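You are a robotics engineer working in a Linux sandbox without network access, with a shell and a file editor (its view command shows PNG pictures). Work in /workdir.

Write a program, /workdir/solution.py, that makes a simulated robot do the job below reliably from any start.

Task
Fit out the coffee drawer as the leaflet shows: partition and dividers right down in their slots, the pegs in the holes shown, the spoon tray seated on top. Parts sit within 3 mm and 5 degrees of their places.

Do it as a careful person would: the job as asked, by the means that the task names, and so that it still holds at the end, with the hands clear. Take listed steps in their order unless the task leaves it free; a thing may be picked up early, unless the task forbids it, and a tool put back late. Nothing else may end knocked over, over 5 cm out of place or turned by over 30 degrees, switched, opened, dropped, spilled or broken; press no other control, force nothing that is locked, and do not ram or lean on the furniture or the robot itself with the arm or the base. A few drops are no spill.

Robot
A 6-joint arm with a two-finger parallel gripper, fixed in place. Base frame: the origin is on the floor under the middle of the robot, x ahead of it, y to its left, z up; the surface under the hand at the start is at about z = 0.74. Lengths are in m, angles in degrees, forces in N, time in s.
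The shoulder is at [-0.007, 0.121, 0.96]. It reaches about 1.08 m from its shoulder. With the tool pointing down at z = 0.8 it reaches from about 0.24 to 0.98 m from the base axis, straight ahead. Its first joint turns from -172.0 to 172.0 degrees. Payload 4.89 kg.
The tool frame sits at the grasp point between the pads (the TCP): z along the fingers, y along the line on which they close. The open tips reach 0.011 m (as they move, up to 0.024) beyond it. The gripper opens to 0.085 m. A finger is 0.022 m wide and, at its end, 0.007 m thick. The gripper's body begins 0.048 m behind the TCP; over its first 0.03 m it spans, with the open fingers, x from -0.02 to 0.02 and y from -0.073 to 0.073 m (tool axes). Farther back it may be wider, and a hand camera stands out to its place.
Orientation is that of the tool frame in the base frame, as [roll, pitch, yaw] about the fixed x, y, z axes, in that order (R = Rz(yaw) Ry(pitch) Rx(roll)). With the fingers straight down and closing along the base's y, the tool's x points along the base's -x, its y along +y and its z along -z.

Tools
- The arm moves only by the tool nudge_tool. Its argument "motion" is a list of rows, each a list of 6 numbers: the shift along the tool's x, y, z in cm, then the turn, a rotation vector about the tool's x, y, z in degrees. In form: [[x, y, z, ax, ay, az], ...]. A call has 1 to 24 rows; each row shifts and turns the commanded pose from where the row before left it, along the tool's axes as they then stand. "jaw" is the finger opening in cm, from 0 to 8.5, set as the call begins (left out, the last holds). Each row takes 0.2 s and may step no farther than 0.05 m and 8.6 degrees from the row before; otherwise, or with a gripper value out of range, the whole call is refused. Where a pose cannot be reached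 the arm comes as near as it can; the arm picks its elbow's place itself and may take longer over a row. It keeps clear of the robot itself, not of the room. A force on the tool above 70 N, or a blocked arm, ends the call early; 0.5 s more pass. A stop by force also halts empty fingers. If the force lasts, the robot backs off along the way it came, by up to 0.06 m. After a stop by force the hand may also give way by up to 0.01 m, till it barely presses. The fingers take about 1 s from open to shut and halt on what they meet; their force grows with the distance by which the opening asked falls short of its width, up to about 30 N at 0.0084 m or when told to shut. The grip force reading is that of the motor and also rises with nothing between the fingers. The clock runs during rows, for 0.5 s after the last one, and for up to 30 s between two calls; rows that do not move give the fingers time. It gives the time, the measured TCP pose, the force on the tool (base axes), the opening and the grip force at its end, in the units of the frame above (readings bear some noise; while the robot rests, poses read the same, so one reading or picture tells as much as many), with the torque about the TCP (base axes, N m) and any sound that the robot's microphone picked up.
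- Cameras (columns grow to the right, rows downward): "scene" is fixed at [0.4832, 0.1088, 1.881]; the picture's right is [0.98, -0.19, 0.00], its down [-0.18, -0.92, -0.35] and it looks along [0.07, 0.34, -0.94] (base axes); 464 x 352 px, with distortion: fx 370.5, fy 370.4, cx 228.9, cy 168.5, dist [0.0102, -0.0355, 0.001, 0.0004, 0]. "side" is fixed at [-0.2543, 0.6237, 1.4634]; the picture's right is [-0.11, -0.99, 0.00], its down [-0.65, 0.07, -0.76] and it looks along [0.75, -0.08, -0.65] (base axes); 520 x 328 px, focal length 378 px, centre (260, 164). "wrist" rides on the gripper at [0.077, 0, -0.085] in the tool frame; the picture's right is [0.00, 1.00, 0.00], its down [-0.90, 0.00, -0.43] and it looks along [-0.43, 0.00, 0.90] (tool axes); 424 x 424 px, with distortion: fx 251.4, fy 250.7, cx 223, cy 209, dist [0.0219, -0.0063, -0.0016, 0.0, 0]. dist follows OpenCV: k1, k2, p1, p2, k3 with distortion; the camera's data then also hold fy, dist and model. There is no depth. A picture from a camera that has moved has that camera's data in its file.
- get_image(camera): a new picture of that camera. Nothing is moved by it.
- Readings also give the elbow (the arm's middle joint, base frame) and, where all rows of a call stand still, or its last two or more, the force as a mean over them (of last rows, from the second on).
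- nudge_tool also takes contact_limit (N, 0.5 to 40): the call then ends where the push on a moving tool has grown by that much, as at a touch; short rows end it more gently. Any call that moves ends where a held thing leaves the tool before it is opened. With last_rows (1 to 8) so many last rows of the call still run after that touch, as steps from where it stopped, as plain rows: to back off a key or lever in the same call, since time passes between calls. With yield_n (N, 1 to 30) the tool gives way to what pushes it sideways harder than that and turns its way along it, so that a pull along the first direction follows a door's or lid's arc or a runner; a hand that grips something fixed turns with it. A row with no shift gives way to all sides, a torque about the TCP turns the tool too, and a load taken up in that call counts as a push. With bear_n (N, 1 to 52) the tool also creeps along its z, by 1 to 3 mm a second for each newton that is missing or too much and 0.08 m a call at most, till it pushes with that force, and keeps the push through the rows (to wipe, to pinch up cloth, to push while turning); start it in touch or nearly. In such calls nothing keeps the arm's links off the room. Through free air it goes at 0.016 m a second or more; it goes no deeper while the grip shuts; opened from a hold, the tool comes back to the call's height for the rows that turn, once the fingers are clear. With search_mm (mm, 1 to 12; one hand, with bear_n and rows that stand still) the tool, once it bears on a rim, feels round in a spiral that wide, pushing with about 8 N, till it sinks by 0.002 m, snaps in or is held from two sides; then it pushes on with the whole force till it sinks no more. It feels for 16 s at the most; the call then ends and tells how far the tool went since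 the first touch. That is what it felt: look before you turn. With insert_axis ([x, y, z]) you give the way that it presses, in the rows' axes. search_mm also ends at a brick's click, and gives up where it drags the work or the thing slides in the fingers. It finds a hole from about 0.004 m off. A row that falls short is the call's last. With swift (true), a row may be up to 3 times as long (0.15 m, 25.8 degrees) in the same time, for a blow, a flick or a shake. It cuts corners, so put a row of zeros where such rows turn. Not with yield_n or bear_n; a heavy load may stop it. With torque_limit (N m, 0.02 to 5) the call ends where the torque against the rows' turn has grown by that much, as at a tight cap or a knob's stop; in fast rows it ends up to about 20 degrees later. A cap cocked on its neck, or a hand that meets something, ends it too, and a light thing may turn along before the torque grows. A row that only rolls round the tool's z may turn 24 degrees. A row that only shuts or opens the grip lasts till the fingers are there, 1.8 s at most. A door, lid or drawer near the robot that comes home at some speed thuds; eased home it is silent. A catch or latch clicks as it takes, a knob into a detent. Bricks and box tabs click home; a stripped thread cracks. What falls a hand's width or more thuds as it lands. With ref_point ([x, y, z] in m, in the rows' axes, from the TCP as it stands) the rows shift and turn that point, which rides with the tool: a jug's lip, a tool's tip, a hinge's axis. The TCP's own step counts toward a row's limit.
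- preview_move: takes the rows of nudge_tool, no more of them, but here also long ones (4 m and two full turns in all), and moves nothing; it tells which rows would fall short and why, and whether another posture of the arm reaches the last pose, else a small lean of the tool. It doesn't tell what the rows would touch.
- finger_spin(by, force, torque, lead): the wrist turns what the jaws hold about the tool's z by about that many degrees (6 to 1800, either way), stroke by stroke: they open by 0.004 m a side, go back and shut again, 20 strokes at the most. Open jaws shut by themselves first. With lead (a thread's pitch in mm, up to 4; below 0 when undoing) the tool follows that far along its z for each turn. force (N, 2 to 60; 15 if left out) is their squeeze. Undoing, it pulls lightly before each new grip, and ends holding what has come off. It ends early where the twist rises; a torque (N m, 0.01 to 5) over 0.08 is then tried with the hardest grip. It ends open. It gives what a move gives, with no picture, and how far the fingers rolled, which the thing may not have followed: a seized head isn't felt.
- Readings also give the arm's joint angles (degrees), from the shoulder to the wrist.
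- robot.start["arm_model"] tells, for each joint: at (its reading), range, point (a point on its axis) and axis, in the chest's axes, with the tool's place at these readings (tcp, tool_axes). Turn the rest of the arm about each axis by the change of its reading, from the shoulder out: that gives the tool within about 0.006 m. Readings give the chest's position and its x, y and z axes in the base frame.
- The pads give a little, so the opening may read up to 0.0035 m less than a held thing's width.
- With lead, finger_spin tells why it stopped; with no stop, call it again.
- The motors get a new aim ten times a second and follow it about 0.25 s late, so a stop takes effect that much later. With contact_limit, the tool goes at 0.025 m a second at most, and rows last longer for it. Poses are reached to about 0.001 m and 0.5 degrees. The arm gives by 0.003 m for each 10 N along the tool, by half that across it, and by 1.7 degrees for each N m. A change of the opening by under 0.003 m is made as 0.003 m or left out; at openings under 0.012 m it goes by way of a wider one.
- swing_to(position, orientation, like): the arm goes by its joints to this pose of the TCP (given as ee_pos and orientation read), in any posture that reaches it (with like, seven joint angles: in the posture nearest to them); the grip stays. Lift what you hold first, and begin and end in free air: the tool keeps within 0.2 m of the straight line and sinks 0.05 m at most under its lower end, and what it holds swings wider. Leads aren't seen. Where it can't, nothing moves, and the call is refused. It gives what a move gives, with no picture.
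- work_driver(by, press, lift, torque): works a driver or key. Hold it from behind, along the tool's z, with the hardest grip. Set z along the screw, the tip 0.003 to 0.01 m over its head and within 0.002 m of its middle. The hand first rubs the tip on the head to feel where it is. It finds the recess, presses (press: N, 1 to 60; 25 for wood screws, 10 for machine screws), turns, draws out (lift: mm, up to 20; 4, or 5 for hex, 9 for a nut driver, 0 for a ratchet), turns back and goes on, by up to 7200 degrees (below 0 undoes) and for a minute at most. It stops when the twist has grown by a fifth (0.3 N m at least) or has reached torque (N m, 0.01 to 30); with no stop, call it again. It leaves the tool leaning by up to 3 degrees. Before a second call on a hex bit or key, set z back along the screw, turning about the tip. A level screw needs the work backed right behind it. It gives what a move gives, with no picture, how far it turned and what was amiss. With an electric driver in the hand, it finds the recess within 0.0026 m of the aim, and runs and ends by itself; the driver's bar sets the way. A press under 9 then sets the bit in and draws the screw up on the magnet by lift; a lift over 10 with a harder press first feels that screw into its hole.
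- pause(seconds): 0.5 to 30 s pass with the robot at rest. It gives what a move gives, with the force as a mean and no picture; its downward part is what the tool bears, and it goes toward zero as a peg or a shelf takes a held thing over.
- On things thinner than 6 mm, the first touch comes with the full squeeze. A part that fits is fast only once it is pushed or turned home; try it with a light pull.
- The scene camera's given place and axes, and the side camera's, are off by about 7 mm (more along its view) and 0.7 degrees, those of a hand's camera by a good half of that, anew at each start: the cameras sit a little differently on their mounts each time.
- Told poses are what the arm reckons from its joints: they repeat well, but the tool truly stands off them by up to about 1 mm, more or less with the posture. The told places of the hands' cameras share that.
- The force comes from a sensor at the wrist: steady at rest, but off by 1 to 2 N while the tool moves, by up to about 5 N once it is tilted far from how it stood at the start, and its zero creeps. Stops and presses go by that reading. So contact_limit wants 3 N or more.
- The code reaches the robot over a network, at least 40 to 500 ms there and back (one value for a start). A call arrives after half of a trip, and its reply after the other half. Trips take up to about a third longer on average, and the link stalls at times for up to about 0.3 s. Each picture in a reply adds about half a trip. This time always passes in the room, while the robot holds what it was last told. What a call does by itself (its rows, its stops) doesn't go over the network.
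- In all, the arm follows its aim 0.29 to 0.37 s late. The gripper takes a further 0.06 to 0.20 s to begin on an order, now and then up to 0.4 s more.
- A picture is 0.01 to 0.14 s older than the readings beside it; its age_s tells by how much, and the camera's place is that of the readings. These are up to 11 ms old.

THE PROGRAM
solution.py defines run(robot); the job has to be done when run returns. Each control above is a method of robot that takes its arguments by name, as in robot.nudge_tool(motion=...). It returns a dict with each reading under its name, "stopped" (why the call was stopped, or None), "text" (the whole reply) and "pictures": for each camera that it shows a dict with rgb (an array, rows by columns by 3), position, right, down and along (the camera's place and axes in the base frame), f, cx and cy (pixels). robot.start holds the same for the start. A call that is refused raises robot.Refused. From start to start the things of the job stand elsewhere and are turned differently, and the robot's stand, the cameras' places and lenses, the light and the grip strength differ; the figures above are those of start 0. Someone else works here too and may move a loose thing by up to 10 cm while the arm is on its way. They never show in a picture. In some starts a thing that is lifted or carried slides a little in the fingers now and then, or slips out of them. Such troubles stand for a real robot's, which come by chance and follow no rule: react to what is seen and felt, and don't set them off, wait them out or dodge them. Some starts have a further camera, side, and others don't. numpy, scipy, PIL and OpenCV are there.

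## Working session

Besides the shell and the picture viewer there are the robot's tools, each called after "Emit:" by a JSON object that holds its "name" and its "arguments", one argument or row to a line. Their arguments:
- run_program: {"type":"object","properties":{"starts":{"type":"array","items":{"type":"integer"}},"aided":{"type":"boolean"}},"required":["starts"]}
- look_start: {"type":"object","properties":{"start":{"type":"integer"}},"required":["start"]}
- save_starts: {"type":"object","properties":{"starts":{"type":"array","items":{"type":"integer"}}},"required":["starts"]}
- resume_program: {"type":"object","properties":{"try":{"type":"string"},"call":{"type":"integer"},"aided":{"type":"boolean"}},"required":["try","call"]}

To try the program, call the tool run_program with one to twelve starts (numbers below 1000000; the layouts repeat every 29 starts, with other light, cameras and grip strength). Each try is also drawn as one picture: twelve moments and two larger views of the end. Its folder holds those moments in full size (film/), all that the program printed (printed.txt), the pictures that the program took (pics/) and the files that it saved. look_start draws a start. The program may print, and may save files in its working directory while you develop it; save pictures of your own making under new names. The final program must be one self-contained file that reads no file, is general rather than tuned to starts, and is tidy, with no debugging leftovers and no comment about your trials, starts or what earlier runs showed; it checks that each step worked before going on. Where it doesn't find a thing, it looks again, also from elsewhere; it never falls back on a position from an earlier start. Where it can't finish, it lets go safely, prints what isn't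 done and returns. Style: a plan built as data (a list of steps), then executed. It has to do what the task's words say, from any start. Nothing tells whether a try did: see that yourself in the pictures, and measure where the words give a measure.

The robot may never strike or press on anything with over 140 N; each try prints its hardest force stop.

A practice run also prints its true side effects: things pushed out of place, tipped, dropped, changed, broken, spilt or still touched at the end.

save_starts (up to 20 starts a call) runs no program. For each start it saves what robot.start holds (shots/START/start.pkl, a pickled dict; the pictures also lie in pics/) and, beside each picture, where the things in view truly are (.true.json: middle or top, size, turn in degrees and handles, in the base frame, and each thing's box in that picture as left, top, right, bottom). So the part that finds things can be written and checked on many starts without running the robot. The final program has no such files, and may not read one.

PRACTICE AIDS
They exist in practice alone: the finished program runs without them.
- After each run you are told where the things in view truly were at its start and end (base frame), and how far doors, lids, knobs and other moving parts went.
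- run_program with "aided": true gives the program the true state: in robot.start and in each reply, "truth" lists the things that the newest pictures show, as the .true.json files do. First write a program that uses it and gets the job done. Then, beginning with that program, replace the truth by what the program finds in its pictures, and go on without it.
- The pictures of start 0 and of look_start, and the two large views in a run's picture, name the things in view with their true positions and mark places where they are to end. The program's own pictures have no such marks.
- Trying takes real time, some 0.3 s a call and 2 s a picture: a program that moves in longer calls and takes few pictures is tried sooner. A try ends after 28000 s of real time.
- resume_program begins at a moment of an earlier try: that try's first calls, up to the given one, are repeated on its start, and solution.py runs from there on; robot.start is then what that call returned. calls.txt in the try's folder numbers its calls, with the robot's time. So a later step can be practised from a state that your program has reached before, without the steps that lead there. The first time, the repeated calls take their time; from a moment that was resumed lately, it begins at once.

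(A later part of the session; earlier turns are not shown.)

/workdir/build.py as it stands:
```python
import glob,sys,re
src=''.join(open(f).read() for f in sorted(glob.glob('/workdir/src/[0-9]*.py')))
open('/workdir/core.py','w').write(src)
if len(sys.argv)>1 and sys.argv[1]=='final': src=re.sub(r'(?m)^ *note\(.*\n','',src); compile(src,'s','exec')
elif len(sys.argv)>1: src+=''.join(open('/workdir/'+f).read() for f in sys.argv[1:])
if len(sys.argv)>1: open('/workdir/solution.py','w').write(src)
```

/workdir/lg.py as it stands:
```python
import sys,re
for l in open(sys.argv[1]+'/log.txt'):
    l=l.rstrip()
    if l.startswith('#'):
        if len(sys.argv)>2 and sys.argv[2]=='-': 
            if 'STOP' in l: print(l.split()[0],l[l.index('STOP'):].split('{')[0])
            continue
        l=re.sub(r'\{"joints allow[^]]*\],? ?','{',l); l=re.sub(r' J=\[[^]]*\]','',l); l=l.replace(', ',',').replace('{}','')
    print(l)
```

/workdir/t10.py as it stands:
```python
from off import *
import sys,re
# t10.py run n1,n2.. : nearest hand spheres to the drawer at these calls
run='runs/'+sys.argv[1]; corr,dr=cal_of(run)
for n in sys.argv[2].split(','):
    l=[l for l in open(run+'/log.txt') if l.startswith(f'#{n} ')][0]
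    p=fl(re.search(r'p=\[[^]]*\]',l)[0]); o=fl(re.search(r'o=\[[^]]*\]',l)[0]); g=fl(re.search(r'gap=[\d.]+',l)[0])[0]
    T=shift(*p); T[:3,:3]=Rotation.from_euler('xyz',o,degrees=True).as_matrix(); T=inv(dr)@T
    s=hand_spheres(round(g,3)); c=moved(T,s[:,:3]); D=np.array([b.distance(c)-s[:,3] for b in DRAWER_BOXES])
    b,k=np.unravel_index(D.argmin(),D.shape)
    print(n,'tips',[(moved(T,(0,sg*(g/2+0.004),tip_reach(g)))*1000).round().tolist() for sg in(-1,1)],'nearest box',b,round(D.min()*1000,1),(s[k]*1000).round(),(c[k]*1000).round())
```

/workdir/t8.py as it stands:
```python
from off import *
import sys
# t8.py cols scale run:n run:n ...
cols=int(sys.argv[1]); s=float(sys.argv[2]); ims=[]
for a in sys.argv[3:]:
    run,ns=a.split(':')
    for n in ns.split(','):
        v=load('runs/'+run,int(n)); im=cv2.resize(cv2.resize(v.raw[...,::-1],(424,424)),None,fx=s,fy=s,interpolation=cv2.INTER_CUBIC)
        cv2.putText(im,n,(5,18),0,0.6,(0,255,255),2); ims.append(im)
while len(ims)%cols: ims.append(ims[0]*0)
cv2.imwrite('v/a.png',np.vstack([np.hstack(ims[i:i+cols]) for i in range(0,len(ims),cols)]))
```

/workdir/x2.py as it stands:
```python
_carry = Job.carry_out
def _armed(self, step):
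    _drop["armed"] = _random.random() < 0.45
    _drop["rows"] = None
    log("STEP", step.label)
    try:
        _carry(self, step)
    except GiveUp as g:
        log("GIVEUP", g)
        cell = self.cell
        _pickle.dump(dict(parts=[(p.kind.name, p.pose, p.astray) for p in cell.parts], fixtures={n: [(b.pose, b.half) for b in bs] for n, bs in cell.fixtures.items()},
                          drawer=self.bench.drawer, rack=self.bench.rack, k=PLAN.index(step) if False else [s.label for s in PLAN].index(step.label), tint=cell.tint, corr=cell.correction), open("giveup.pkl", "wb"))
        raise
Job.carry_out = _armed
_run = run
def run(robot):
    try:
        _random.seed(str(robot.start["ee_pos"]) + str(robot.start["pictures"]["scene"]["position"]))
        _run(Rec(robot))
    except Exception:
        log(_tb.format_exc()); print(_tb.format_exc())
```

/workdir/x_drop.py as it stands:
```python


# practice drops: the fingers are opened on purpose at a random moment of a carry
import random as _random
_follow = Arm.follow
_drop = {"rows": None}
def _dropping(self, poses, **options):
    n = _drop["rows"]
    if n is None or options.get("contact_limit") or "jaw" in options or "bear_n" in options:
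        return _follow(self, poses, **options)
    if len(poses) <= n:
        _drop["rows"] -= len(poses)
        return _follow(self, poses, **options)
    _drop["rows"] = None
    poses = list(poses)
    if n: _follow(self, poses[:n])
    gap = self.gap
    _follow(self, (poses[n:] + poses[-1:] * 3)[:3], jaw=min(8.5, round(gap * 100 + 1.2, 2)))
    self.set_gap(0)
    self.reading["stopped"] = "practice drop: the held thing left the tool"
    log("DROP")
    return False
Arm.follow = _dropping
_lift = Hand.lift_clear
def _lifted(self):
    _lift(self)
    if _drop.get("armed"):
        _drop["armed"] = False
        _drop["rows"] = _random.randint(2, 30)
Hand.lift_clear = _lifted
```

Emit:
{"name": "run_program", "arguments": {
  "starts": [32,33,34,35],
  "aided": false
}}

```text
start 32: the program ran to its end; ended at 916 s after 421 calls; force stops 0; side effects: none; picture: runs/027_start32/film.png
truly, at the start (base frame, m): coffee drawer middle [0.661, -0.064, 0.793], turned -82.0 degrees; drawer partition middle [0.683, 0.209, 0.781], turned 18.0 degrees; long divider middle [0.672, 0.244, 0.771], turned 18.0 degrees; long divider middle [0.661, 0.278, 0.771], turned 18.0 degrees; cross divider middle [0.65, 0.312, 0.771], turned 18.0 degrees; cross divider middle [0.639, 0.346, 0.771], turned 18.0 degrees; cross divider middle [0.628, 0.381, 0.771], turned 18.0 degrees; saucer peg middle [0.465, -0.379, 0.774], turned -107.0 degrees; saucer peg middle [0.566, -0.376, 0.774], turned 170.0 degrees; saucer peg middle [0.864, -0.349, 0.774], turned 117.0 degrees; saucer peg middle [0.89, -0.292, 0.774], turned -102.0 degrees; spoon tray middle [0.695, -0.489, 0.754], turned -70.0 degrees; slotted divider holder middle [0.656, 0.295, 0.75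], turned -72.0 degrees
truly, at the end (base frame, m): coffee drawer middle [0.661, -0.064, 0.793], turned -82.0 degrees; drawer partition middle [0.689, -0.06, 0.787], turned 8.0 degrees; long divider middle [0.681, 0.004, 0.777], turned 8.0 degrees; long divider middle [0.672, 0.062, 0.777], turned 8.0 degrees; cross divider middle [0.676, 0.033, 0.777], turned -82.0 degrees; cross divider middle [0.728, 0.04, 0.777], turned -82.0 degrees; cross divider middle [0.625, 0.026, 0.777], turned -82.0 degrees; saucer peg middle [0.647, -0.11, 0.787], turned -110.0 degrees; saucer peg middle [0.743, -0.097, 0.787], turned 171.0 degrees; saucer peg middle [0.756, -0.192, 0.787], turned 86.0 degrees; saucer peg middle [0.661, -0.205, 0.787], turned -87.0 degrees; spoon tray middle [0.677, 0.033, 0.808], turned -82.0 degrees; slotted divider holder middle [0.656, 0.295, 0.75], turned -72.0 degrees; leaflet middle [0.938, -0.025, 0.949], turned -82.0 degrees
The drawer is fitted out.

start 33: the program ran to its end; ended at 888 s after 417 calls; force stops 0; side effects: none; picture: runs/027_start33/film.png
truly, at the start (base frame, m): coffee drawer middle [0.492, 0.4, 0.793], turned -40.0 degrees; drawer partition middle [0.329, 0.65, 0.781], turned 22.0 degrees; long divider middle [0.316, 0.684, 0.771], turned 22.0 degrees; long divider middle [0.302, 0.717, 0.771], turned 22.0 degrees; cross divider middle [0.289, 0.751, 0.771], turned 22.0 degrees; cross divider middle [0.276, 0.784, 0.771], turned 22.0 degrees; cross divider middle [0.263, 0.817, 0.771], turned 22.0 degrees; saucer peg middle [0.618, 0.177, 0.774], turned 146.0 degrees; saucer peg middle [0.834, 0.23, 0.774], turned -180.0 degrees; saucer peg middle [0.745, 0.155, 0.774], turned -78.0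 degrees; saucer peg middle [0.843, 0.435, 0.774], turned -96.0 degrees; spoon tray middle [0.876, 0.129, 0.754], turned 110.0 degrees; drilled peg block middle [0.734, 0.259, 0.75], turned -37.0 degrees
truly, at the end (base frame, m): coffee drawer middle [0.492, 0.397, 0.793], turned -41.0 degrees; drawer partition middle [0.511, 0.418, 0.787], turned 49.0 degrees; long divider middle [0.461, 0.461, 0.777], turned 49.0 degrees; long divider middle [0.417, 0.499, 0.777], turned 49.0 degrees; cross divider middle [0.439, 0.479, 0.777], turned -41.0 degrees; cross divider middle [0.473, 0.519, 0.777], turned -41.0 degrees; cross divider middle [0.405, 0.441, 0.777], turned -41.0 degrees; saucer peg middle [0.512, 0.353, 0.787], turned 161.0 degrees; saucer peg middle [0.575, 0.426, 0.787], turned 167.0 degrees; saucer peg middle [0.648, 0.363, 0.787], turned -109.0 degrees; saucer peg middle [0.586, 0.29, 0.787], turned 127.0 degrees; spoon tray middle [0.439, 0.48, 0.808], turned 139.0 degrees; leaflet middle [0.679, 0.648, 0.949], turned -37.0 degrees; slotted divider holder middle [0.296, 0.733, 0.75], turned -68.0 degrees
The drawer is fitted out.

start 34: the program ran to its end; ended at 913 s after 413 calls; force stops 0; side effects: none; picture: runs/027_start34/film.png
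truly, at the start (base frame, m): coffee drawer middle [0.536, 0.449, 0.793], turned -39.0 degrees; drawer partition middle [0.285, 0.571, 0.781], turned 41.0 degrees; long divider middle [0.262, 0.598, 0.771], turned 41.0 degrees; long divider middle [0.238, 0.625, 0.771], turned 41.0 degrees; cross divider middle [0.215, 0.653, 0.771], turned 41.0 degrees; cross divider middle [0.191, 0.68, 0.771], turned 41.0 degrees; cross divider middle [0.168, 0.707, 0.771], turned 41.0 degrees; saucer peg middle [0.588, 0.147, 0.774], turned 3.0 degrees; saucer peg middle [0.694, 0.217, 0.783], turned -47.0 degrees; saucer peg middle [0.734, 0.254, 0.783], turned -47.0 degrees; saucer peg middle [0.86, 0.428, 0.774], turned 10.0 degrees; spoon tray middle [0.888, 0.25, 0.754], turned -21.0 degrees; slotted divider holder middle [0.227, 0.639, 0.75], turned -49.0 degrees
truly, at the end (base frame, m): coffee drawer middle [0.536, 0.449, 0.793], turned -39.0 degrees; drawer partition middle [0.554, 0.471, 0.787], turned 51.0 degrees; long divider middle [0.504, 0.512, 0.777], turned 51.0 degrees; long divider middle [0.459, 0.549, 0.777], turned 51.0 degrees; cross divider middle [0.481, 0.53, 0.777], turned -39.0 degrees; cross divider middle [0.514, 0.571, 0.777], turned -39.0 degrees; cross divider middle [0.449, 0.49, 0.777], turned -39.0 degrees; saucer peg middle [0.558, 0.406, 0.787], turned -11.0 degrees; saucer peg middle [0.693, 0.419, 0.787], turned -78.0 degrees; saucer peg middle [0.619, 0.48, 0.787], turned -64.0 degrees; saucer peg middle [0.632, 0.345, 0.787], turned 9.0 degrees; spoon tray middle [0.482, 0.531, 0.808], turned -39.0 degrees; slotted divider holder middle [0.226, 0.639, 0.75], turned -49.0 degrees
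The drawer is fitted out.

start 35: the program ran to its end; ended at 1032 s after 407 calls; force stops 0; side effects: none; picture: runs/027_start35/film.png
truly, at the start (base frame, m): coffee drawer middle [0.661, -0.064, 0.793], turned -82.0 degrees; drawer partition middle [0.612, 0.203, 0.781], turned -13.0 degrees; long divider middle [0.62, 0.238, 0.771], turned -13.0 degrees; long divider middle [0.628, 0.273, 0.771], turned -13.0 degrees; cross divider middle [0.636, 0.308, 0.771], turned -13.0 degrees; cross divider middle [0.644, 0.343, 0.771], turned -13.0 degrees; cross divider middle [0.651, 0.378, 0.771], turned -13.0 degrees; saucer peg middle [0.622, -0.347, 0.783], turned -82.0 degrees; saucer peg middle [0.643, -0.403, 0.774], turned -146.0 degrees; saucer peg middle [0.91, -0.278, 0.774], turned -70.0 degrees; saucer peg middle [0.864, -0.287, 0.774], turned 35.0 degrees; spoon tray middle [0.816, -0.51, 0.754], turned 168.0 degrees
truly, at the end (base frame, m): coffee drawer middle [0.659, -0.063, 0.793], turned -82.0 degrees; drawer partition middle [0.687, -0.06, 0.787], turned 8.0 degrees; long divider middle [0.678, 0.004, 0.777], turned 8.0 degrees; long divider middle [0.671, 0.063, 0.777], turned 8.0 degrees; cross divider middle [0.675, 0.033, 0.777], turned -82.0 degrees; cross divider middle [0.726, 0.04, 0.777], turned -82.0 degrees; cross divider middle [0.623, 0.027, 0.777], turned -82.0 degrees; saucer peg middle [0.752, -0.192, 0.787], turned -97.0 degrees; saucer peg middle [0.74, -0.097, 0.787], turned -146.0 degrees; saucer peg middle [0.657, -0.205, 0.787], turned 127.0 degrees; saucer peg middle [0.644, -0.109, 0.787], turned -40.0 degrees; spoon tray middle [0.674, 0.034, 0.808], turned -83.0 degrees; slotted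 divider holder middle [0.632, 0.291, 0.75], turned -103.0 degrees; leaflet middle [0.938, -0.025, 0.949], turned -82.0 degrees
The drawer is fitted out.
```

```bash
cd /workdir && head -5 runs/027_start33/calls.txt | cut -c1-250; ls runs/027_start33 runs/027_start33/film; ls runs/027_start33/pics | head -5; grep -n -i -E 'search|bear' runs/027_start33/calls.txt | cut -c1-260; grep -n -i -E 'search|bear' runs/027_start35/calls.txt | cut -c1-260
```

```text
1 5.7 s nudge_tool
2 7.2 s nudge_tool
3 7.3 s get_image
4 10.3 s nudge_tool
5 10.3 s get_image
runs/027_start33:
calls.txt
film
film.png
pics
printed.txt
solution.py

runs/027_start33/film:
00_0s.png
01_43s.png
02_79s.png
03_118s.png
04_153s.png
05_218s.png
06_277s.png
07_390s.png
08_486s.png
09_678s.png
10_794s.png
11_888s.png
000_scene.json
000_scene.png
000_side.json
000_side.png
000_wrist.json
```

```bash
cd /workdir && cp solution.py final_v1.py && python3 build.py devhead.py x_drop.py x2.py && python3 lint.py
```

```text
unknown attrs ['SIGNS']
unused ['_b', '_time'] []
```

Emit:
{"name": "run_program", "arguments": {
  "starts": [36,37,38,39,40,42],
  "aided": true
}}

```text
start 36: the program ran to its end; ended at 1170 s after 509 calls; force stops 0; side effects: none; picture: runs/028_start36/film.png
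truly, at the start (base frame, m): coffee drawer middle [0.509, 0.432, 0.793], turned -46.0 degrees; drawer partition middle [0.317, 0.618, 0.781], turned 36.0 degrees; long divider middle [0.296, 0.647, 0.771], turned 36.0 degrees; long divider middle [0.274, 0.676, 0.771], turned 36.0 degrees; cross divider middle [0.253, 0.705, 0.771], turned 36.0 degrees; cross divider middle [0.232, 0.734, 0.771], turned 36.0 degrees; cross divider middle [0.21, 0.763, 0.771], turned 36.0 degrees; saucer peg middle [0.743, 0.331, 0.774], turned 50.0 degrees; saucer peg middle [0.725, 0.188, 0.783], turned -50.0 degrees; saucer peg middle [0.713, 0.27, 0.774], turned -145.0 degrees; saucer peg middle [0.871, 0.317, 0.774], turned 25.0 degrees; spoon tray middle [0.858, 0.094, 0.754], turned -41.0 degrees; slotted divider holder middle [0.264, 0.691, 0.75], turned -54.0 degrees
truly, at the end (base frame, m): coffee drawer middle [0.509, 0.432, 0.793], turned -46.0 degrees; drawer partition middle [0.529, 0.451, 0.787], turned 44.0 degrees; long divider middle [0.483, 0.497, 0.777], turned 44.0 degrees; long divider middle [0.442, 0.54, 0.777], turned 44.0 degrees; cross divider middle [0.463, 0.519, 0.777], turned 134.0 degrees; cross divider middle [0.5, 0.555, 0.777], turned -46.0 degrees; cross divider middle [0.425, 0.483, 0.777], turned -46.0 degrees; saucer peg middle [0.591, 0.317, 0.787], turned 53.0 degrees; saucer peg middle [0.594, 0.453, 0.787], turned -66.0 degrees; saucer peg middle [0.661, 0.384, 0.787], turned -178.0 degrees; saucer peg middle [0.525, 0.386, 0.787], turned 12.0 degrees; spoon tray middle [0.463, 0.52, 0.808], turned -46.0 degrees; slotted divider holder middle [0.265, 0.688, 0.75], turned -54.0 degrees; leaflet middle [0.681, 0.645, 0.949], turned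 -37.0 degrees
middle cross divider: practice drop: the held thing left the tool
back right peg: practice drop: the held thing left the tool
front right peg: practice drop: the held thing left the tool
spoon tray: practice drop: the held thing left the tool
The drawer is fitted out.

start 37: the program ran to its end; ended at 1396 s after 644 calls; force stops 0; side effects: none; picture: runs/028_start37/film.png
truly, at the start (base frame, m): coffee drawer middle [0.516, 0.427, 0.793], turned -41.0 degrees; drawer partition middle [0.329, 0.618, 0.781], turned 26.0 degrees; long divider middle [0.313, 0.65, 0.771], turned 26.0 degrees; long divider middle [0.297, 0.683, 0.771], turned 26.0 degrees; cross divider middle [0.281, 0.715, 0.771], turned 26.0 degrees; cross divider middle [0.265, 0.747, 0.771], turned 26.0 degrees; cross divider middle [0.249, 0.78, 0.771], turned 26.0 degrees; saucer peg middle [0.702, 0.172, 0.774], turned -113.0 degrees; saucer peg middle [0.765, 0.29, 0.783], turned -43.0 degrees; saucer peg middle [0.845, 0.228, 0.774], turned 57.0 degrees; saucer peg middle [0.893, 0.403, 0.774], turned 69.0 degrees; spoon tray middle [0.81, 0.06, 0.754], turned 180.0 degrees; leaflet middle [0.681, 0.645, 0.949], turned -37.0 degrees; slotted divider holder middle [0.289, 0.699, 0.75], turned -64.0 degrees
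truly, at the end (base frame, m): coffee drawer middle [0.516, 0.426, 0.793], turned -41.0 degrees; drawer partition middle [0.534, 0.447, 0.787], turned 49.0 degrees; long divider middle [0.486, 0.49, 0.777], turned 49.0 degrees; long divider middle [0.441, 0.528, 0.777], turned 49.0 degrees; cross divider middle [0.463, 0.508, 0.777], turned -41.0 degrees; cross divider middle [0.497, 0.548, 0.777], turned -41.0 degrees; cross divider middle [0.429, 0.469, 0.777], turned -40.0 degrees; saucer peg middle [0.536, 0.382, 0.787], turned -129.0 degrees; saucer peg middle [0.598, 0.454, 0.787], turned -59.0 degrees; saucer peg middle [0.671, 0.392, 0.787], turned 29.0 degrees; saucer peg middle [0.609, 0.318, 0.787], turned 8.0 degrees; spoon tray middle [0.464, 0.509, 0.808], turned 139.0 degrees; slotted divider holder middle [0.289, 0.698, 0.75], turned -64.0 degrees; leaflet middle [0.681, 0.645, 0.949], turned -37.0 degrees
back cross divider: practice drop: the held thing left the tool
back left peg: practice drop: the held thing left the tool
back right peg: practice drop: the held thing left the tool
front left peg: practice drop: the held thing left the tool
front right peg: practice drop: the held thing left the tool
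front right peg: stopped in row 9: the held thing left the tool; the commanded pose is now the measured one
The drawer is fitted out.

start 38: the program ran to its end; ended at 1330 s after 597 calls; force stops 0; side effects: none; picture: runs/028_start38/film.png
truly, at the start (base frame, m): coffee drawer middle [0.683, -0.215, 0.793], turned -85.0 degrees; drawer partition middle [0.737, 0.066, 0.781], turned 20.0 degrees; long divider middle [0.725, 0.099, 0.771], turned 20.0 degrees; long divider middle [0.713, 0.133, 0.771], turned 20.0 degrees; cross divider middle [0.701, 0.167, 0.771], turned 20.0 degrees; cross divider middle [0.689, 0.201, 0.771], turned 20.0 degrees; cross divider middle [0.676, 0.235, 0.771], turned 20.0 degrees; saucer peg middle [0.722, -0.584, 0.774], turned -163.0 degrees; saucer peg middle [0.7, -0.488, 0.783], turned -85.0 degrees; saucer peg middle [0.754, -0.483, 0.783], turned -85.0 degrees; saucer peg middle [0.762, -0.515, 0.751], turned 98.0 degrees; spoon tray middle [0.896, -0.62, 0.754], turned 51.0 degrees; slotted divider holder middle [0.707, 0.15, 0.75], turned -70.0 degrees
truly, at the end (base frame, m): coffee drawer middle [0.68, -0.216, 0.793], turned -86.0 degrees; drawer partition middle [0.709, -0.214, 0.787], turned 4.0 degrees; long divider middle [0.704, -0.149, 0.777], turned 4.0 degrees; long divider middle [0.7, -0.091, 0.777], turned 4.0 degrees; cross divider middle [0.702, -0.12, 0.777], turned -86.0 degrees; cross divider middle [0.754, -0.117, 0.777], turned 94.0 degrees; cross divider middle [0.65, -0.124, 0.777], turned -86.0 degrees; saucer peg middle [0.759, -0.254, 0.787], turned -148.0 degrees; saucer peg middle [0.765, -0.35, 0.787], turned -102.0 degrees; saucer peg middle [0.663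, -0.261, 0.787], turned -86.0 degrees; saucer peg middle [0.67, -0.357, 0.787], turned -176.0 degrees; spoon tray middle [0.703, -0.12, 0.808], turned -86.0 degrees
right long divider: practice drop: the held thing left the tool
back cross divider: practice drop: the held thing left the tool
front cross divider: practice drop: the held thing left the tool
front right peg: practice drop: the held thing left the tool
The drawer is fitted out.

start 39: the program ran to its end; ended at 2118 s after 815 calls; force stops 0; side effects: none; picture: runs/028_start39/film.png
truly, at the start (base frame, m): coffee drawer middle [0.584, 0.493, 0.793], turned -37.0 degrees; drawer partition middle [0.318, 0.602, 0.781], turned 57.0 degrees; long divider middle [0.287, 0.621, 0.771], turned 57.0 degrees; long divider middle [0.257, 0.641, 0.771], turned 57.0 degrees; cross divider middle [0.227, 0.661, 0.771], turned 57.0 degrees; cross divider middle [0.197, 0.68, 0.771], turned 57.0 degrees; cross divider middle [0.167, 0.7, 0.771], turned 57.0 degrees; saucer peg middle [0.658, 0.133, 0.774], turned -23.0 degrees; saucer peg middle [0.8, 0.311, 0.783], turned -35.0 degrees; saucer peg middle [0.831, 0.355, 0.783], turned -35.0 degrees; saucer peg middle [0.918, 0.445, 0.774], turned 22.0 degrees; spoon tray middle [0.836, 0.124, 0.754], turned -124.0 degrees; slotted divider holder middle [0.242, 0.651, 0.75], turned -33.0 degrees
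truly, at the end (base frame, m): coffee drawer middle [0.556, 0.457, 0.793], turned -25.0 degrees; drawer partition middle [0.569, 0.483, 0.787], turned 65.0 degrees; long divider middle [0.509, 0.511, 0.777], turned 65.0 degrees; long divider middle [0.457, 0.535, 0.777], turned 65.0 degrees; cross divider middle [0.483, 0.523, 0.777], turned -25.0 degrees; cross divider middle [0.505, 0.57, 0.777], turned -25.0 degrees; cross divider middle [0.455, 0.458, 0.81], turned -25.0 degrees; saucer peg middle [0.658, 0.133, 0.774], turned -23.0 degrees; saucer peg middle [0.8, 0.311, 0.783], turned -35.0 degrees; saucer peg middle [0.831, 0.355, 0.783], turned -35.0 degrees; saucer peg middle [0.918, 0.445, 0.774], turned 22.0 degrees; spoon tray middle [0.836, 0.124, 0.754], turned -124.0 degrees
right long divider: practice drop: the held thing left the tool
left long divider: practice drop: the held thing left the tool
middle cross divider: practice drop: the held thing left the tool
front cross divider: practice drop: the held thing left the tool
front cross divider: the fingers missed the cross divider
front cross divider: the fingers missed the cross divider
front cross divider: the fingers missed the cross divider
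front cross divider: the fingers missed the cross divider
Stopped: the front cross divider would not go in
Not done: front cross divider, back left peg, back right peg, front left peg, front right peg, spoon tray

start 40: the program ran to its end; ended at 1461 s after 557 calls; force stops 0; side effects: none; picture: runs/028_start40/film.png
truly, at the start (base frame, m): coffee drawer middle [0.584, 0.493, 0.793], turned -37.0 degrees; drawer partition middle [0.348, 0.649, 0.781], turned 61.0 degrees; long divider middle [0.316, 0.667, 0.771], turned 61.0 degrees; long divider middle [0.285, 0.684, 0.771], turned 61.0 degrees; cross divider middle [0.253, 0.701, 0.771], turned 61.0 degrees; cross divider middle [0.222, 0.719, 0.771], turned 61.0 degrees; cross divider middle [0.19, 0.736, 0.771], turned 61.0 degrees; saucer peg middle [0.7, 0.21, 0.774], turned 139.0 degrees; saucer peg middle [0.811, 0.314, 0.783], turned -48.0 degrees; saucer peg middle [0.851, 0.35, 0.783], turned -48.0 degrees; saucer peg middle [0.916, 0.493, 0.774], turned -41.0 degrees; spoon tray middle [0.988, 0.282, 0.754], turned -82.0 degrees; slotted divider holder middle [0.269, 0.693, 0.75], turned -29.0 degrees
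truly, at the end (base frame, m): coffee drawer middle [0.584, 0.493, 0.793], turned -37.0 degrees; drawer partition middle [0.6, 0.515, 0.787], turned 53.0 degrees; long divider middle [0.548, 0.554, 0.777], turned 53.0 degrees; long divider middle [0.502, 0.589, 0.777], turned 53.0 degrees; cross divider middle [0.525, 0.572, 0.777], turned -37.0 degrees; cross divider middle [0.666, 0.143, 0.743], turned -159.0 degrees; cross divider middle [0.556, 0.613, 0.777], turned -37.0 degrees; saucer peg middle [0.7, 0.21, 0.774], turned 139.0 degrees; saucer peg middle [0.811, 0.314, 0.783], turned -48.0 degrees; saucer peg middle [0.851, 0.35, 0.783], turned -48.0 degrees; saucer peg middle [0.916, 0.493, 0.774], turned -41.0 degrees; spoon tray middle [0.988, 0.282, 0.754], turned -82.0 degrees
partition: practice drop: the held thing left the tool
back cross divider: practice drop: the held thing left the tool
back cross divider: stopped in row 7: the held thing left the tool; the commanded pose is now the measured one
front cross divider: the cross divider is not where it was
front cross divider: the fingers missed the cross divider
Stopped: no grip reaches the cross divider
Not done: front cross divider, back left peg, back right peg, front left peg, front right peg, spoon tray

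start 42: the program ran to its end; ended at 1233 s after 553 calls; force stops 0; side effects: none; picture: runs/028_start42/film.png
truly, at the start (base frame, m): coffee drawer middle [0.575, 0.482, 0.793], turned -40.0 degrees; drawer partition middle [0.293, 0.584, 0.781], turned 44.0 degrees; long divider middle [0.268, 0.61, 0.771], turned 44.0 degrees; long divider middle [0.244, 0.636, 0.771], turned 44.0 degrees; cross divider middle [0.219, 0.662, 0.771], turned 44.0 degrees; cross divider middle [0.194, 0.688, 0.771], turned 44.0 degrees; cross divider middle [0.169, 0.714, 0.771], turned 44.0 degrees; saucer peg middle [0.649, 0.169, 0.774], turned -114.0 degrees; saucer peg middle [0.788, 0.308, 0.783], turned -37.0 degrees; saucer peg middle [0.821, 0.351, 0.783], turned -37.0 degrees; saucer peg middle [0.924, 0.462, 0.774], turned -157.0 degrees; spoon tray middle [0.894, 0.184, 0.754], turned 54.0 degrees; drilled peg block middle [0.805, 0.33, 0.75], turned -37.0 degrees
truly, at the end (base frame, m): coffee drawer middle [0.575, 0.482, 0.793], turned -40.0 degrees; drawer partition middle [0.592, 0.503, 0.787], turned 50.0 degrees; long divider middle [0.543, 0.544, 0.777], turned 50.0 degrees; long divider middle [0.497, 0.582, 0.777], turned 50.0 degrees; cross divider middle [0.52, 0.563, 0.777], turned -40.0 degrees; cross divider middle [0.553, 0.603, 0.777], turned -40.0 degrees; cross divider middle [0.487, 0.523, 0.777], turned -40.0 degrees; saucer peg middle [0.596, 0.438, 0.787], turned -130.0 degrees; saucer peg middle [0.657, 0.512, 0.787], turned -52.0 degrees; saucer peg middle [0.731, 0.45, 0.787], turned -55.0 degrees; saucer peg middle [0.67, 0.376, 0.787], turned -101.0 degrees; spoon tray middle [0.52, 0.562, 0.808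], turned 140.0 degrees; slotted divider holder middle [0.231, 0.649, 0.75], turned -46.0 degrees
left long divider: practice drop: the held thing left the tool
front cross divider: practice drop: the held thing left the tool
front right peg: practice drop: the held thing left the tool
spoon tray: practice drop: the held thing left the tool
The drawer is fitted out.
```

```bash
cd /workdir; N=90 python3 sm.py runs/028_start39 runs/028_start40 | cut -c1-150
```

```text
== runs/028_start39 815 calls; der: the fingers missed the cross divider | Stopped: the front cross divider would not go in | Not done: front cross di
   #65 partition [0,0] 2.9
   #94 TROUBLE right long divider practice drop: the held thing left the tool
   #95 LOST long divider [-281.5,-0.2,896.2] [-0.16,0.16,90.04]
   #101 NOT SEATED verify right long divider [-2.3,-2.3,2.1] [0.19,0.62,0.25] 0.0626 57
   #120 HUNT long divider [-327.7,-35.1,765.6] [0.14,0.94,92.36] 0.8602
   #129 FOUND long divider [-326.7,-34.6,766.2] [-0.9,-0.0,91.93] 0.8937 [390.9,627.3,766.2] [-0.79,0.2
   #129 restage
   #131 STAGE [100.0,-230.0,765.0] [0.0,0.0,30.0]
   #151 FOUND long divider [99.7,-231.5,765.4] [-0.48,0.52,29.86] 0.6766 [614.2,214.0,765.4] [-0.29,0.6
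   #173 long divider [0,0] 2.8
   #202 TROUBLE left long divider practice drop: the held thing left the tool
   #203 LOST long divider [-434.7,-100.5,919.9] [0.08,-0.08,93.74]
   #272 cross divider level z 3.6
   #276 TROUBLE middle cross divider practice drop: the held thing left the tool
   #277 LOST cross divider [-185.8,0.3,882.6] [0.1,0.0,0.04]
   #284 NOT SEATED verify middle cross divider [0.1,2.7,-0.6] [-0.29,-0.01,-1.67] 0.036 24
   #303 HUNT cross divider [-184.7,-68.3,835.2] [-5.95,11.59,-0.15] 0.6886
   #312 FOUND cross divider [-185.5,-68.8,833.6] [-6.47,11.78,0.58] 0.5393 [483.4,515.2,833.6] [-2.46,1
   #321 cross divider level z 3.0
   #413 TROUBLE front cross divider practice drop: the held thing left the tool
   #414 LOST cross divider [-186.2,-52.7,882.1] [-0.1,-0.0,0.14]
   #421 NOT SEATED verify front cross divider [-0.4,3.5,3.0] [-0.38,1.73,2.29] 0.3166 233
   #440 HUNT cross divider [-185.2,-71.4,811.6] [-89.74,5.46,10.23] 0.8646
   #449 FOUND cross divider [-186.1,-71.9,812.4] [-89.1,6.07,11.16] 0.5733 [481.1,513.1,812.4] [-82.89,
   #449 restage
   #451 DRAG cross divider [-186.1,-71.9,839.7] [-56.88,170.78,0.0] [0.0346,-0.02,0.0]
   #466 FOUND cross divider [-190.0,-69.6,812.6] [-88.85,7.44,8.56] 0.5597 [479.3,517.2,812.6] [-82.43,
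   #466 restage
   #468 DRAG cross divider [-196.7,-74.6,842.1] [-50.8,152.55,8.96] [0.04,0.0,0.0]
   #483 FOUND cross divider [-190.2,-68.7,813.0] [-90.03,7.38,7.67] 0.5607 [479.7,518.1,813.0] [-83.64,
   #483 restage
   #485 STAGE [-220.0,-145.6,827.7] [121.5,11.7,121.5]
   #491 TROUBLE front cross divider the fingers missed the cross divider
   #507 RELOCATE [-2.4,-6.0,0.0] [0.0,0.0,2.74] 0.9991 2117
   #507 NOT SEATED verify front cross divider [-0.5,4.1,4.0] [-0.42,1.96,0.38] 0.314 238
   #526 HUNT cross divider [-183.7,-99.6,792.6] [-1.63,13.52,0.79] 0.8303
   #535 FOUND cross divider [-182.9,-97.9,789.7] [3.58,8.98,0.09] 0.5726 [461.2,477.1,789.7] [6.15,7.65
   #535 restage
   #537 DRAG cross divider [-187.1,-81.2,841.2] [99.86,107.28,-36.35] [0.0346,0.02,0.0]
   #553 FOUND cross divider [-189.9,-69.5,813.5] [-91.72,7.02,6.91] 0.5567 [471.4,504.6,813.5] [-86.12,
   #553 restage
   #555 STAGE [70.0,-145.6,827.7] [-8.64,89.7,-8.64]
   #561 TROUBLE front cross divider the fingers missed the cross divider
   #578 RELOCATE [-2.7,-6.9,0.0] [0.0,0.0,3.1] 1.0 2120
   #578 NOT SEATED verify front cross divider [-2.2,4.4,2.7] [-0.43,2.65,0.54] 0.3146 235
   #597 HUNT cross divider [-190.8,-69.5,813.9] [-9.0,-127.8,-115.45] 0.7759
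   #606 FOUND cross divider [-189.5,-70.0,813.2] [-8.35,-124.9,-121.03] 0.5429 [463.1,489.1,813.2] [39.
   #606 restage
   #608 DRAG cross divider [-196.6,-74.2,842.8] [-42.91,154.72,7.57] [-0.02,0.0346,0.0]
   #623 FOUND cross divider [-183.8,-69.0,811.8] [-9.18,-129.39,-115.06] 0.5654 [468.4,487.1,811.8] [41
   #623 restage
   #625 STAGE [-250.0,-145.6,827.7] [121.5,11.7,121.5]
   #631 TROUBLE front cross divider the fingers missed the cross divider
   #647 RELOCATE [-3.0,-6.8,0.0] [0.0,0.0,2.96] 0.9943 2109
   #647 NOT SEATED verify front cross divider [-0.4,4.0,4.9] [-0.41,3.08,0.36] 0.3246 247
   #666 HUNT cross divider [-183.7,-69.6,809.9] [-10.18,-119.61,-124.71] 0.863
   #675 FOUND cross divider [-190.7,-69.9,808.9] [-12.73,-115.61,-125.88] 0.533 [454.3,475.2,808.9] [39
   #675 restage
   #677 DRAG cross divider [-190.7,-69.9,836.2] [-43.61,174.64,0.0] [0.04,0.0,0.0]
   #692 FOUND cross divider [-190.2,-69.8,809.9] [-11.99,-119.52,-123.64] 0.585 [454.8,475.0,809.9] [39
   #692 restage
   #694 DRAG cross divider [-174.6,-70.3,838.6] [-168.49,2.88,61.33] [0.04,0.0,0.0]
   #710 FOUND cross divider [-184.1,-68.4,810.7] [-11.29,-119.42,-124.94] 0.5702 [460.8,473.4,810.7] [3
   #710 restage
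   #712 DRAG cross divider [-184.4,-76.7,840.3] [-114.26,118.23,20.15] [0.04,0.0,0.0]
   #727 FOUND cross divider [-184.1,-68.8,811.3] [-10.77,-121.75,-121.78] 0.5773 [460.6,473.1,811.3] [3
   #727 restage
   #729 STAGE [-250.0,-145.6,827.7] [121.5,11.7,121.5]
   #735 TROUBLE front cross divider the fingers missed the cross divider
   #751 RELOCATE [-1.7,-6.7,0.0] [0.0,0.0,2.94] 0.9976 2119
   #751 NOT SEATED verify front cross divider [-0.3,4.1,5.4] [-0.42,2.95,0.43] 0.3225 247
   #770 HUNT cross divider [-183.8,-69.4,810.6] [-10.01,-121.21,-122.87] 0.8592
   #779 FOUND cross divider [-184.2,-69.8,809.1] [-9.99,-115.35,-128.84] 0.5456 [454.4,457.0,809.1] [33
   #779 restage
   #781 DRAG cross divider [-184.2,-69.8,836.4] [-39.11,175.7,0.0] [0.04,0.0,0.0]
   #796 FOUND cross divider [-190.3,-69.5,809.8] [-12.1,-120.24,-122.58] 0.5498 [448.9,459.9,809.8] [37
   #796 restage
   #798 DRAG cross divider [-197.8,-73.0,839.4] [-34.84,156.53,6.14] [0.04,0.0,0.0]
   #813 FOUND cross divider [-190.1,-69.5,811.4] [-10.56,-121.79,-122.45] 0.5675 [449.1,459.8,811.4] [3
   #813 Stopped: the front cross divider would not go in
== runs/028_start40 557 calls; s divider: the fingers missed the cross divider | Stopped: no grip reaches the cross divider | Not done: front cross di
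   #52 TROUBLE partition practice drop: the held thing left the tool
   #53 LOST partition [-327.3,-21.6,898.3] [-0.08,0.08,93.93]
   #128 long divider  0.071 False 75.3 [-1.3,-0.3,0.4] [-0.07,-0.05,-0.03]
   #131 long divider level z 4.2
   #214 cross divider level z 4.4
   #258 TROUBLE back cross divider practice drop: the held thing left the tool
   #259 LOST cross divider [-188.3,-126.6,916.3] [-0.2,-0.1,1.03]
   #278 HUNT cross divider [-204.1,-69.7,816.7] [-11.48,-125.57,-118.99] 0.8476
   #287 FOUND cross divider [-204.4,-69.7,815.8] [-12.2,-121.65,-122.37] 0.6368 [468.5,525.8,815.8] [47
   #287 restage
   #289 STAGE [-220.0,-145.6,827.7] [121.5,11.7,121.5]
   #310 FOUND cross divider [-219.9,-139.9,828.4] [123.67,6.76,124.17] 0.6423 [414.0,478.9,828.4] [105.
   #310 restage
   #312 STAGE [200.0,-280.0,765.0] [0.0,0.0,60.0]
   #334 FOUND cross divider [200.2,-280.5,766.2] [0.15,0.16,60.21] 0.879 [666.0,114.6,766.2] [0.19,0.1,
   #341 STOP stopped in row 7: the held thing left the tool; the com
   #341 TROUBLE back cross divider stopped in row 7: the held thing left the tool; the commanded pose i
   #342 LOST cross divider [147.7,-259.3,880.6] [0.16,0.15,52.03]
   #362 HUNT cross divider [-547.6,-70.3,771.6] [-4.15,1.91,-80.97] 0.3746
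   #371 FOUND cross divider [-553.8,-67.0,772.2] [-2.97,2.62,-82.08] 0.4036 [190.5,737.4,772.2] [-2.2,3
   #371 restage
   #373 DRAG cross divider [-560.4,-71.9,823.7] [-50.79,152.55,8.95] [-0.0346,0.02,0.0]
   #389 FOUND cross divider [-556.5,-67.8,772.3] [1.16,-1.22,-82.43] 0.5368 [187.8,738.4,772.3] [0.78,-
   #389 restage
   #391 DRAG cross divider [-548.3,-66.8,823.8] [175.8,10.48,-31.0] [-0.0346,0.02,0.0]
   #408 FOUND cross divider [-582.7,-69.7,771.7] [4.38,-4.08,-82.19] 0.7397 [165.7,752.5,771.7] [3.16,-
   #455 TROUBLE front cross divider the cross divider is not where it was
   #475 HUNT cross divider [-133.8,121.7,790.1] [-4.66,11.14,178.04] 0.16
   #484 HUNT cross divider [-548.6,196.2,854.3] [-71.96,-67.47,99.48] 0.6253
   #493 FOUND cross divider [-548.3,284.9,880.5] [-74.23,-55.76,128.48] 0.6754 [405.7,1015.8,880.5] [-7
   #493 restage
   #496 STAGE [100.0,-280.0,765.0] [0.0,0.0,90.0]
   #503 TROUBLE front cross divider the fingers missed the cross divider
   #524 HUNT cross divider [-136.2,-317.2,903.7] [-11.95,-55.01,96.0] 0.2129
   #534 NOT FOUND cross divider [-113.1,-266.9,841.4] [97.26,71.32,79.85] -0.4111 [423.4,313.2,841.4] [ verify back cross divider [0.1,0.9,0.0] [0.36,
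   #544 HUNT cross divider [-456.6,329.1,836.9] [49.13,-12.75,-6.23] 0.8176
   #553 FOUND cross divider [-494.4,374.0,790.9] [42.37,-10.31,-3.61] 0.8361 [502.3,1054.8,790.9] [37.6
   #553 restage
   #555 Stopped: no grip reaches the cross divider
```

```bash
cd /workdir && python3 lg.py runs/028_start39 | awk '/^#485 /,/^#493 /' | sed -E "s/\{'mean force.*//" | cut -c1-220;  python3 t10.py 028_start39 487,488,489,490; python3 lg.py runs/028_start39 | awk '/^#451 /,/^#458 /' | sed -E "s/\{'mean force.*//" | cut -c1-220; echo; python3 lg.py runs/028_start40 - | awk '/^#341 /,/^#455/' | grep -v '  stage'| cut -c1-160 | head -24; python3 t8.py 4 1 028_start39:443,445,447,449,529,531,533,535
```

```text
#485 image wrist
STAGE [-220.0, -145.6, 827.7] [121.5, 11.7, 121.5]
take cross divider [81.3, 23.3, -0.0] [-29.58, -110.4, 110.4] 0.06 -10.2676
#486 nudge rows=1 {'jaw': 6.0} t=1213.7 p=[0.5059,0.2357,1.0638] o=[179.7,-0.3,-127.0] F=[0.2,0.2,-0.4] M=[-0.05,0.04,0.0] gap=0.0605 g=0.0  
#487 nudge rows=19  t=1218.6 p=[0.409,0.5718,0.8944] o=[179.6,-20.6,-36.6] F=[-0.1,-0.7,-0.4] M=[0.04,-0.05,0.02] gap=0.0605 g=0.0  
#488 nudge rows=13 {'contact_limit': 6} t=1222.3 p=[0.4193,0.5641,0.8498] o=[180.0,-20.2,-36.8] F=[0.1,-0.7,-0.2] M=[0.05,0.0,0.02] gap=0.0605 g=0.0  
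#489 nudge rows=1 {'jaw': 0.0} t=1224.7 p=[0.4205,0.5663,0.8548] o=[-179.5,-20.4,-37.0] F=[3.9,4.5,7.9] M=[0.1,-0.07,-0.02] gap=0.0 g=27.5  
#490 nudge rows=1 {'jaw': 6.0} t=1227.2 p=[0.4204,0.566,0.8547] o=[-179.5,-20.4,-37.0] F=[0.2,-0.7,-0.4] M=[0.04,0.01,0.0] gap=0.06 g=0.2  
#491 nudge rows=3  t=1228.8 p=[0.4092,0.5717,0.8948] o=[179.8,-20.4,-36.7] F=[0.3,-0.5,-1.0] M=[-0.02,0.0,-0.01] gap=0.06 g=0.1  
TROUBLE front cross divider the fingers missed the cross divider
#492 nudge rows=3  t=1230.5 p=[0.4094,0.5716,0.8947] o=[179.8,-20.4,-36.7] F=[0.0,-0.5,-0.9] M=[0.01,-0.04,0.0] gap=0.06 g=0.1  
#493 nudge rows=10  t=1233.7 p=[0.5205,0.5054,0.9482] o=[-179.9,22.0,-41.8] F=[-1.0,-0.7,-0.5] M=[0.1,-0.09,-0.05] gap=0.06 g=0.1  
487 tips [[-272.0, -34.0, 876.0], [-272.0, -102.0, 877.0]] nearest box 5 31.0 [-8. 34. 16.  4.] [-281. -102.  877.]
488 tips [[-260.0, -34.0, 832.0], [-260.0, -102.0, 832.0]] nearest box 4 3.4 [-8. 34. 16.  4.] [-268. -102.  833.]
489 tips [[-258.0, -61.0, 832.0], [-258.0, -69.0, 832.0]] nearest box 0 5.4 [-8.  4. 21.  4.] [-266.  -69.  833.]
490 tips [[-260.0, -32.0, 837.0], [-260.0, -100.0, 837.0]] nearest box 4 5.8 [-8. 34. 16.  4.] [-268.  -99.  837.]
#451 image wrist
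DRAG cross divider [-186.1, -71.9, 839.7] [-56.88, 170.78, 0.0] [0.0346, -0.02, 0.0]
#452 nudge rows=1 {'jaw': 0.0} t=1117.9 p=[0.5053,0.2354,1.0638] o=[-179.9,0.1,-126.8] F=[0.1,0.0,-0.6] M=[-0.02,0.02,-0.01] gap=0.0 g=27.1  
#453 nudge rows=15  t=1122.0 p=[0.4813,0.5132,0.8693] o=[-179.9,0.1,-179.8] F=[-0.2,-0.7,-0.3] M=[0.07,-0.05,-0.01] gap=0.0 g=26.7  
#454 nudge rows=13 {'contact_limit': 4} t=1124.8 p=[0.4806,0.5132,0.8402] o=[180.0,0.0,-179.8] F=[0.5,0.3,0.6] M=[-0.01,0.04,0.03] gap=0.0 g=26.3 STOP stopped in row 10: the force on the tool changed by as much as was as
#455 nudge rows=6 {'contact_limit': 4} t=1126.2 p=[0.4806,0.5131,0.8402] o=[180.0,0.0,-179.8] F=[1.0,0.1,0.9] M=[0.03,0.1,0.01] gap=0.0 g=27.0 STOP stopped in row 3: the force on the tool changed by as much as was asked;
#456 nudge rows=14 {'bear_n': 8} t=1130.4 p=[0.5159,0.4931,0.8319] o=[179.9,0.0,179.9] F=[-0.8,0.2,2.5] M=[-0.06,0.03,0.0] gap=0.0 g=27.0  
#457 nudge rows=3  t=1132.1 p=[0.5157,0.4928,0.8604] o=[-180.0,0.0,179.7] F=[0.0,-0.4,-1.0] M=[0.03,0.0,-0.02] gap=0.0 g=26.5  
#458 nudge rows=1 {'jaw': 8.5} t=1134.5 p=[0.5157,0.4928,0.8605] o=[-180.0,0.0,179.7] F=[0.0,-0.5,-1.4] M=[0.04,0.01,-0.02] gap=0.0851 g=0.2  

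#341 STOP stopped in row 7: the held thing left the tool; the commanded pose is now the measured one 
TROUBLE back cross divider stopped in row 7: the held thing left the tool; the commanded pose is now the measured one
LOST cross divider [147.7, -259.3, 880.6] [0.16, 0.15, 52.03]
rack [-464.0, -55.0, 0.0] [0.0, 0.0, 98.0] 0.5972
racked 4 [-21.7, -10.7, 0.0] [0.0, 0.0, -2.24] 0.1383 0.031 26
racked 5 [-0.7, -0.8, 0.0] [0.0, 0.0, -0.01] 0.6997 0.8005 650
HUNT cross divider [-547.6, -70.3, 771.6] [-4.15, 1.91, -80.97] 0.3746
FOUND cross divider [-553.8, -67.0, 772.2] [-2.97, 2.62, -82.08] 0.4036 [190.5, 737.4, 772.2] [-2.2, 3.78, -118.89]
restage
DRAG cross divider [-560.4, -71.9, 823.7] [-50.79, 152.55, 8.95] [-0.0346, 0.02, 0.0]
#377 STOP stopped in row 11: the force on the tool changed by as much as was asked; the commanded pose now lies on the row's line, as far along as the tool got 
#378 STOP stopped in row 3: the force on the tool changed by as much as was asked; the commanded pose now lies on the row's line, as far along as the tool got 
FOUND cross divider [-556.5, -67.8, 772.3] [1.16, -1.22, -82.43] 0.5368 [187.8, 738.4, 772.3] [0.78, -1.69, -119.25]
restage
DRAG cross divider [-548.3, -66.8, 823.8] [175.8, 10.48, -31.0] [-0.0346, 0.02, 0.0]
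#395 STOP stopped in row 11: the force on the tool changed by as much as was asked; the commanded pose now lies on the row's line, as far along as the tool got 
#396 STOP stopped in row 3: the force on the tool changed by as much as was asked; the commanded pose now lies on the row's line, as far along as the tool got 
FOUND cross divider [-582.7, -69.7, 771.7] [4.38, -4.08, -82.19] 0.7397 [165.7, 752.5, 771.7] [3.16, -5.8, -118.97]
take cross divider [-0.8, 0.0, 29.4] [0.0, 180.0, 0.0] 0.02 9.0631
#416 STOP stopped in row 14: the force on the tool changed by as much as was asked; the commanded pose now lies on the row's line, as far along as the tool got 
level [0.6, 0.0, 0.5] [-0.0, -0.15, -0.07] [-0.3, 0.2, 1.3]
inhand [-1.1, 0.2, 0.0] [0.0, -0.0, 0.24] 0.8108 150
#424 STOP stopped in row 9: the force on the tool changed by as much as was asked; the commanded pose now lies on the row's line, as far along as the tool got 
butt 0.1958
```

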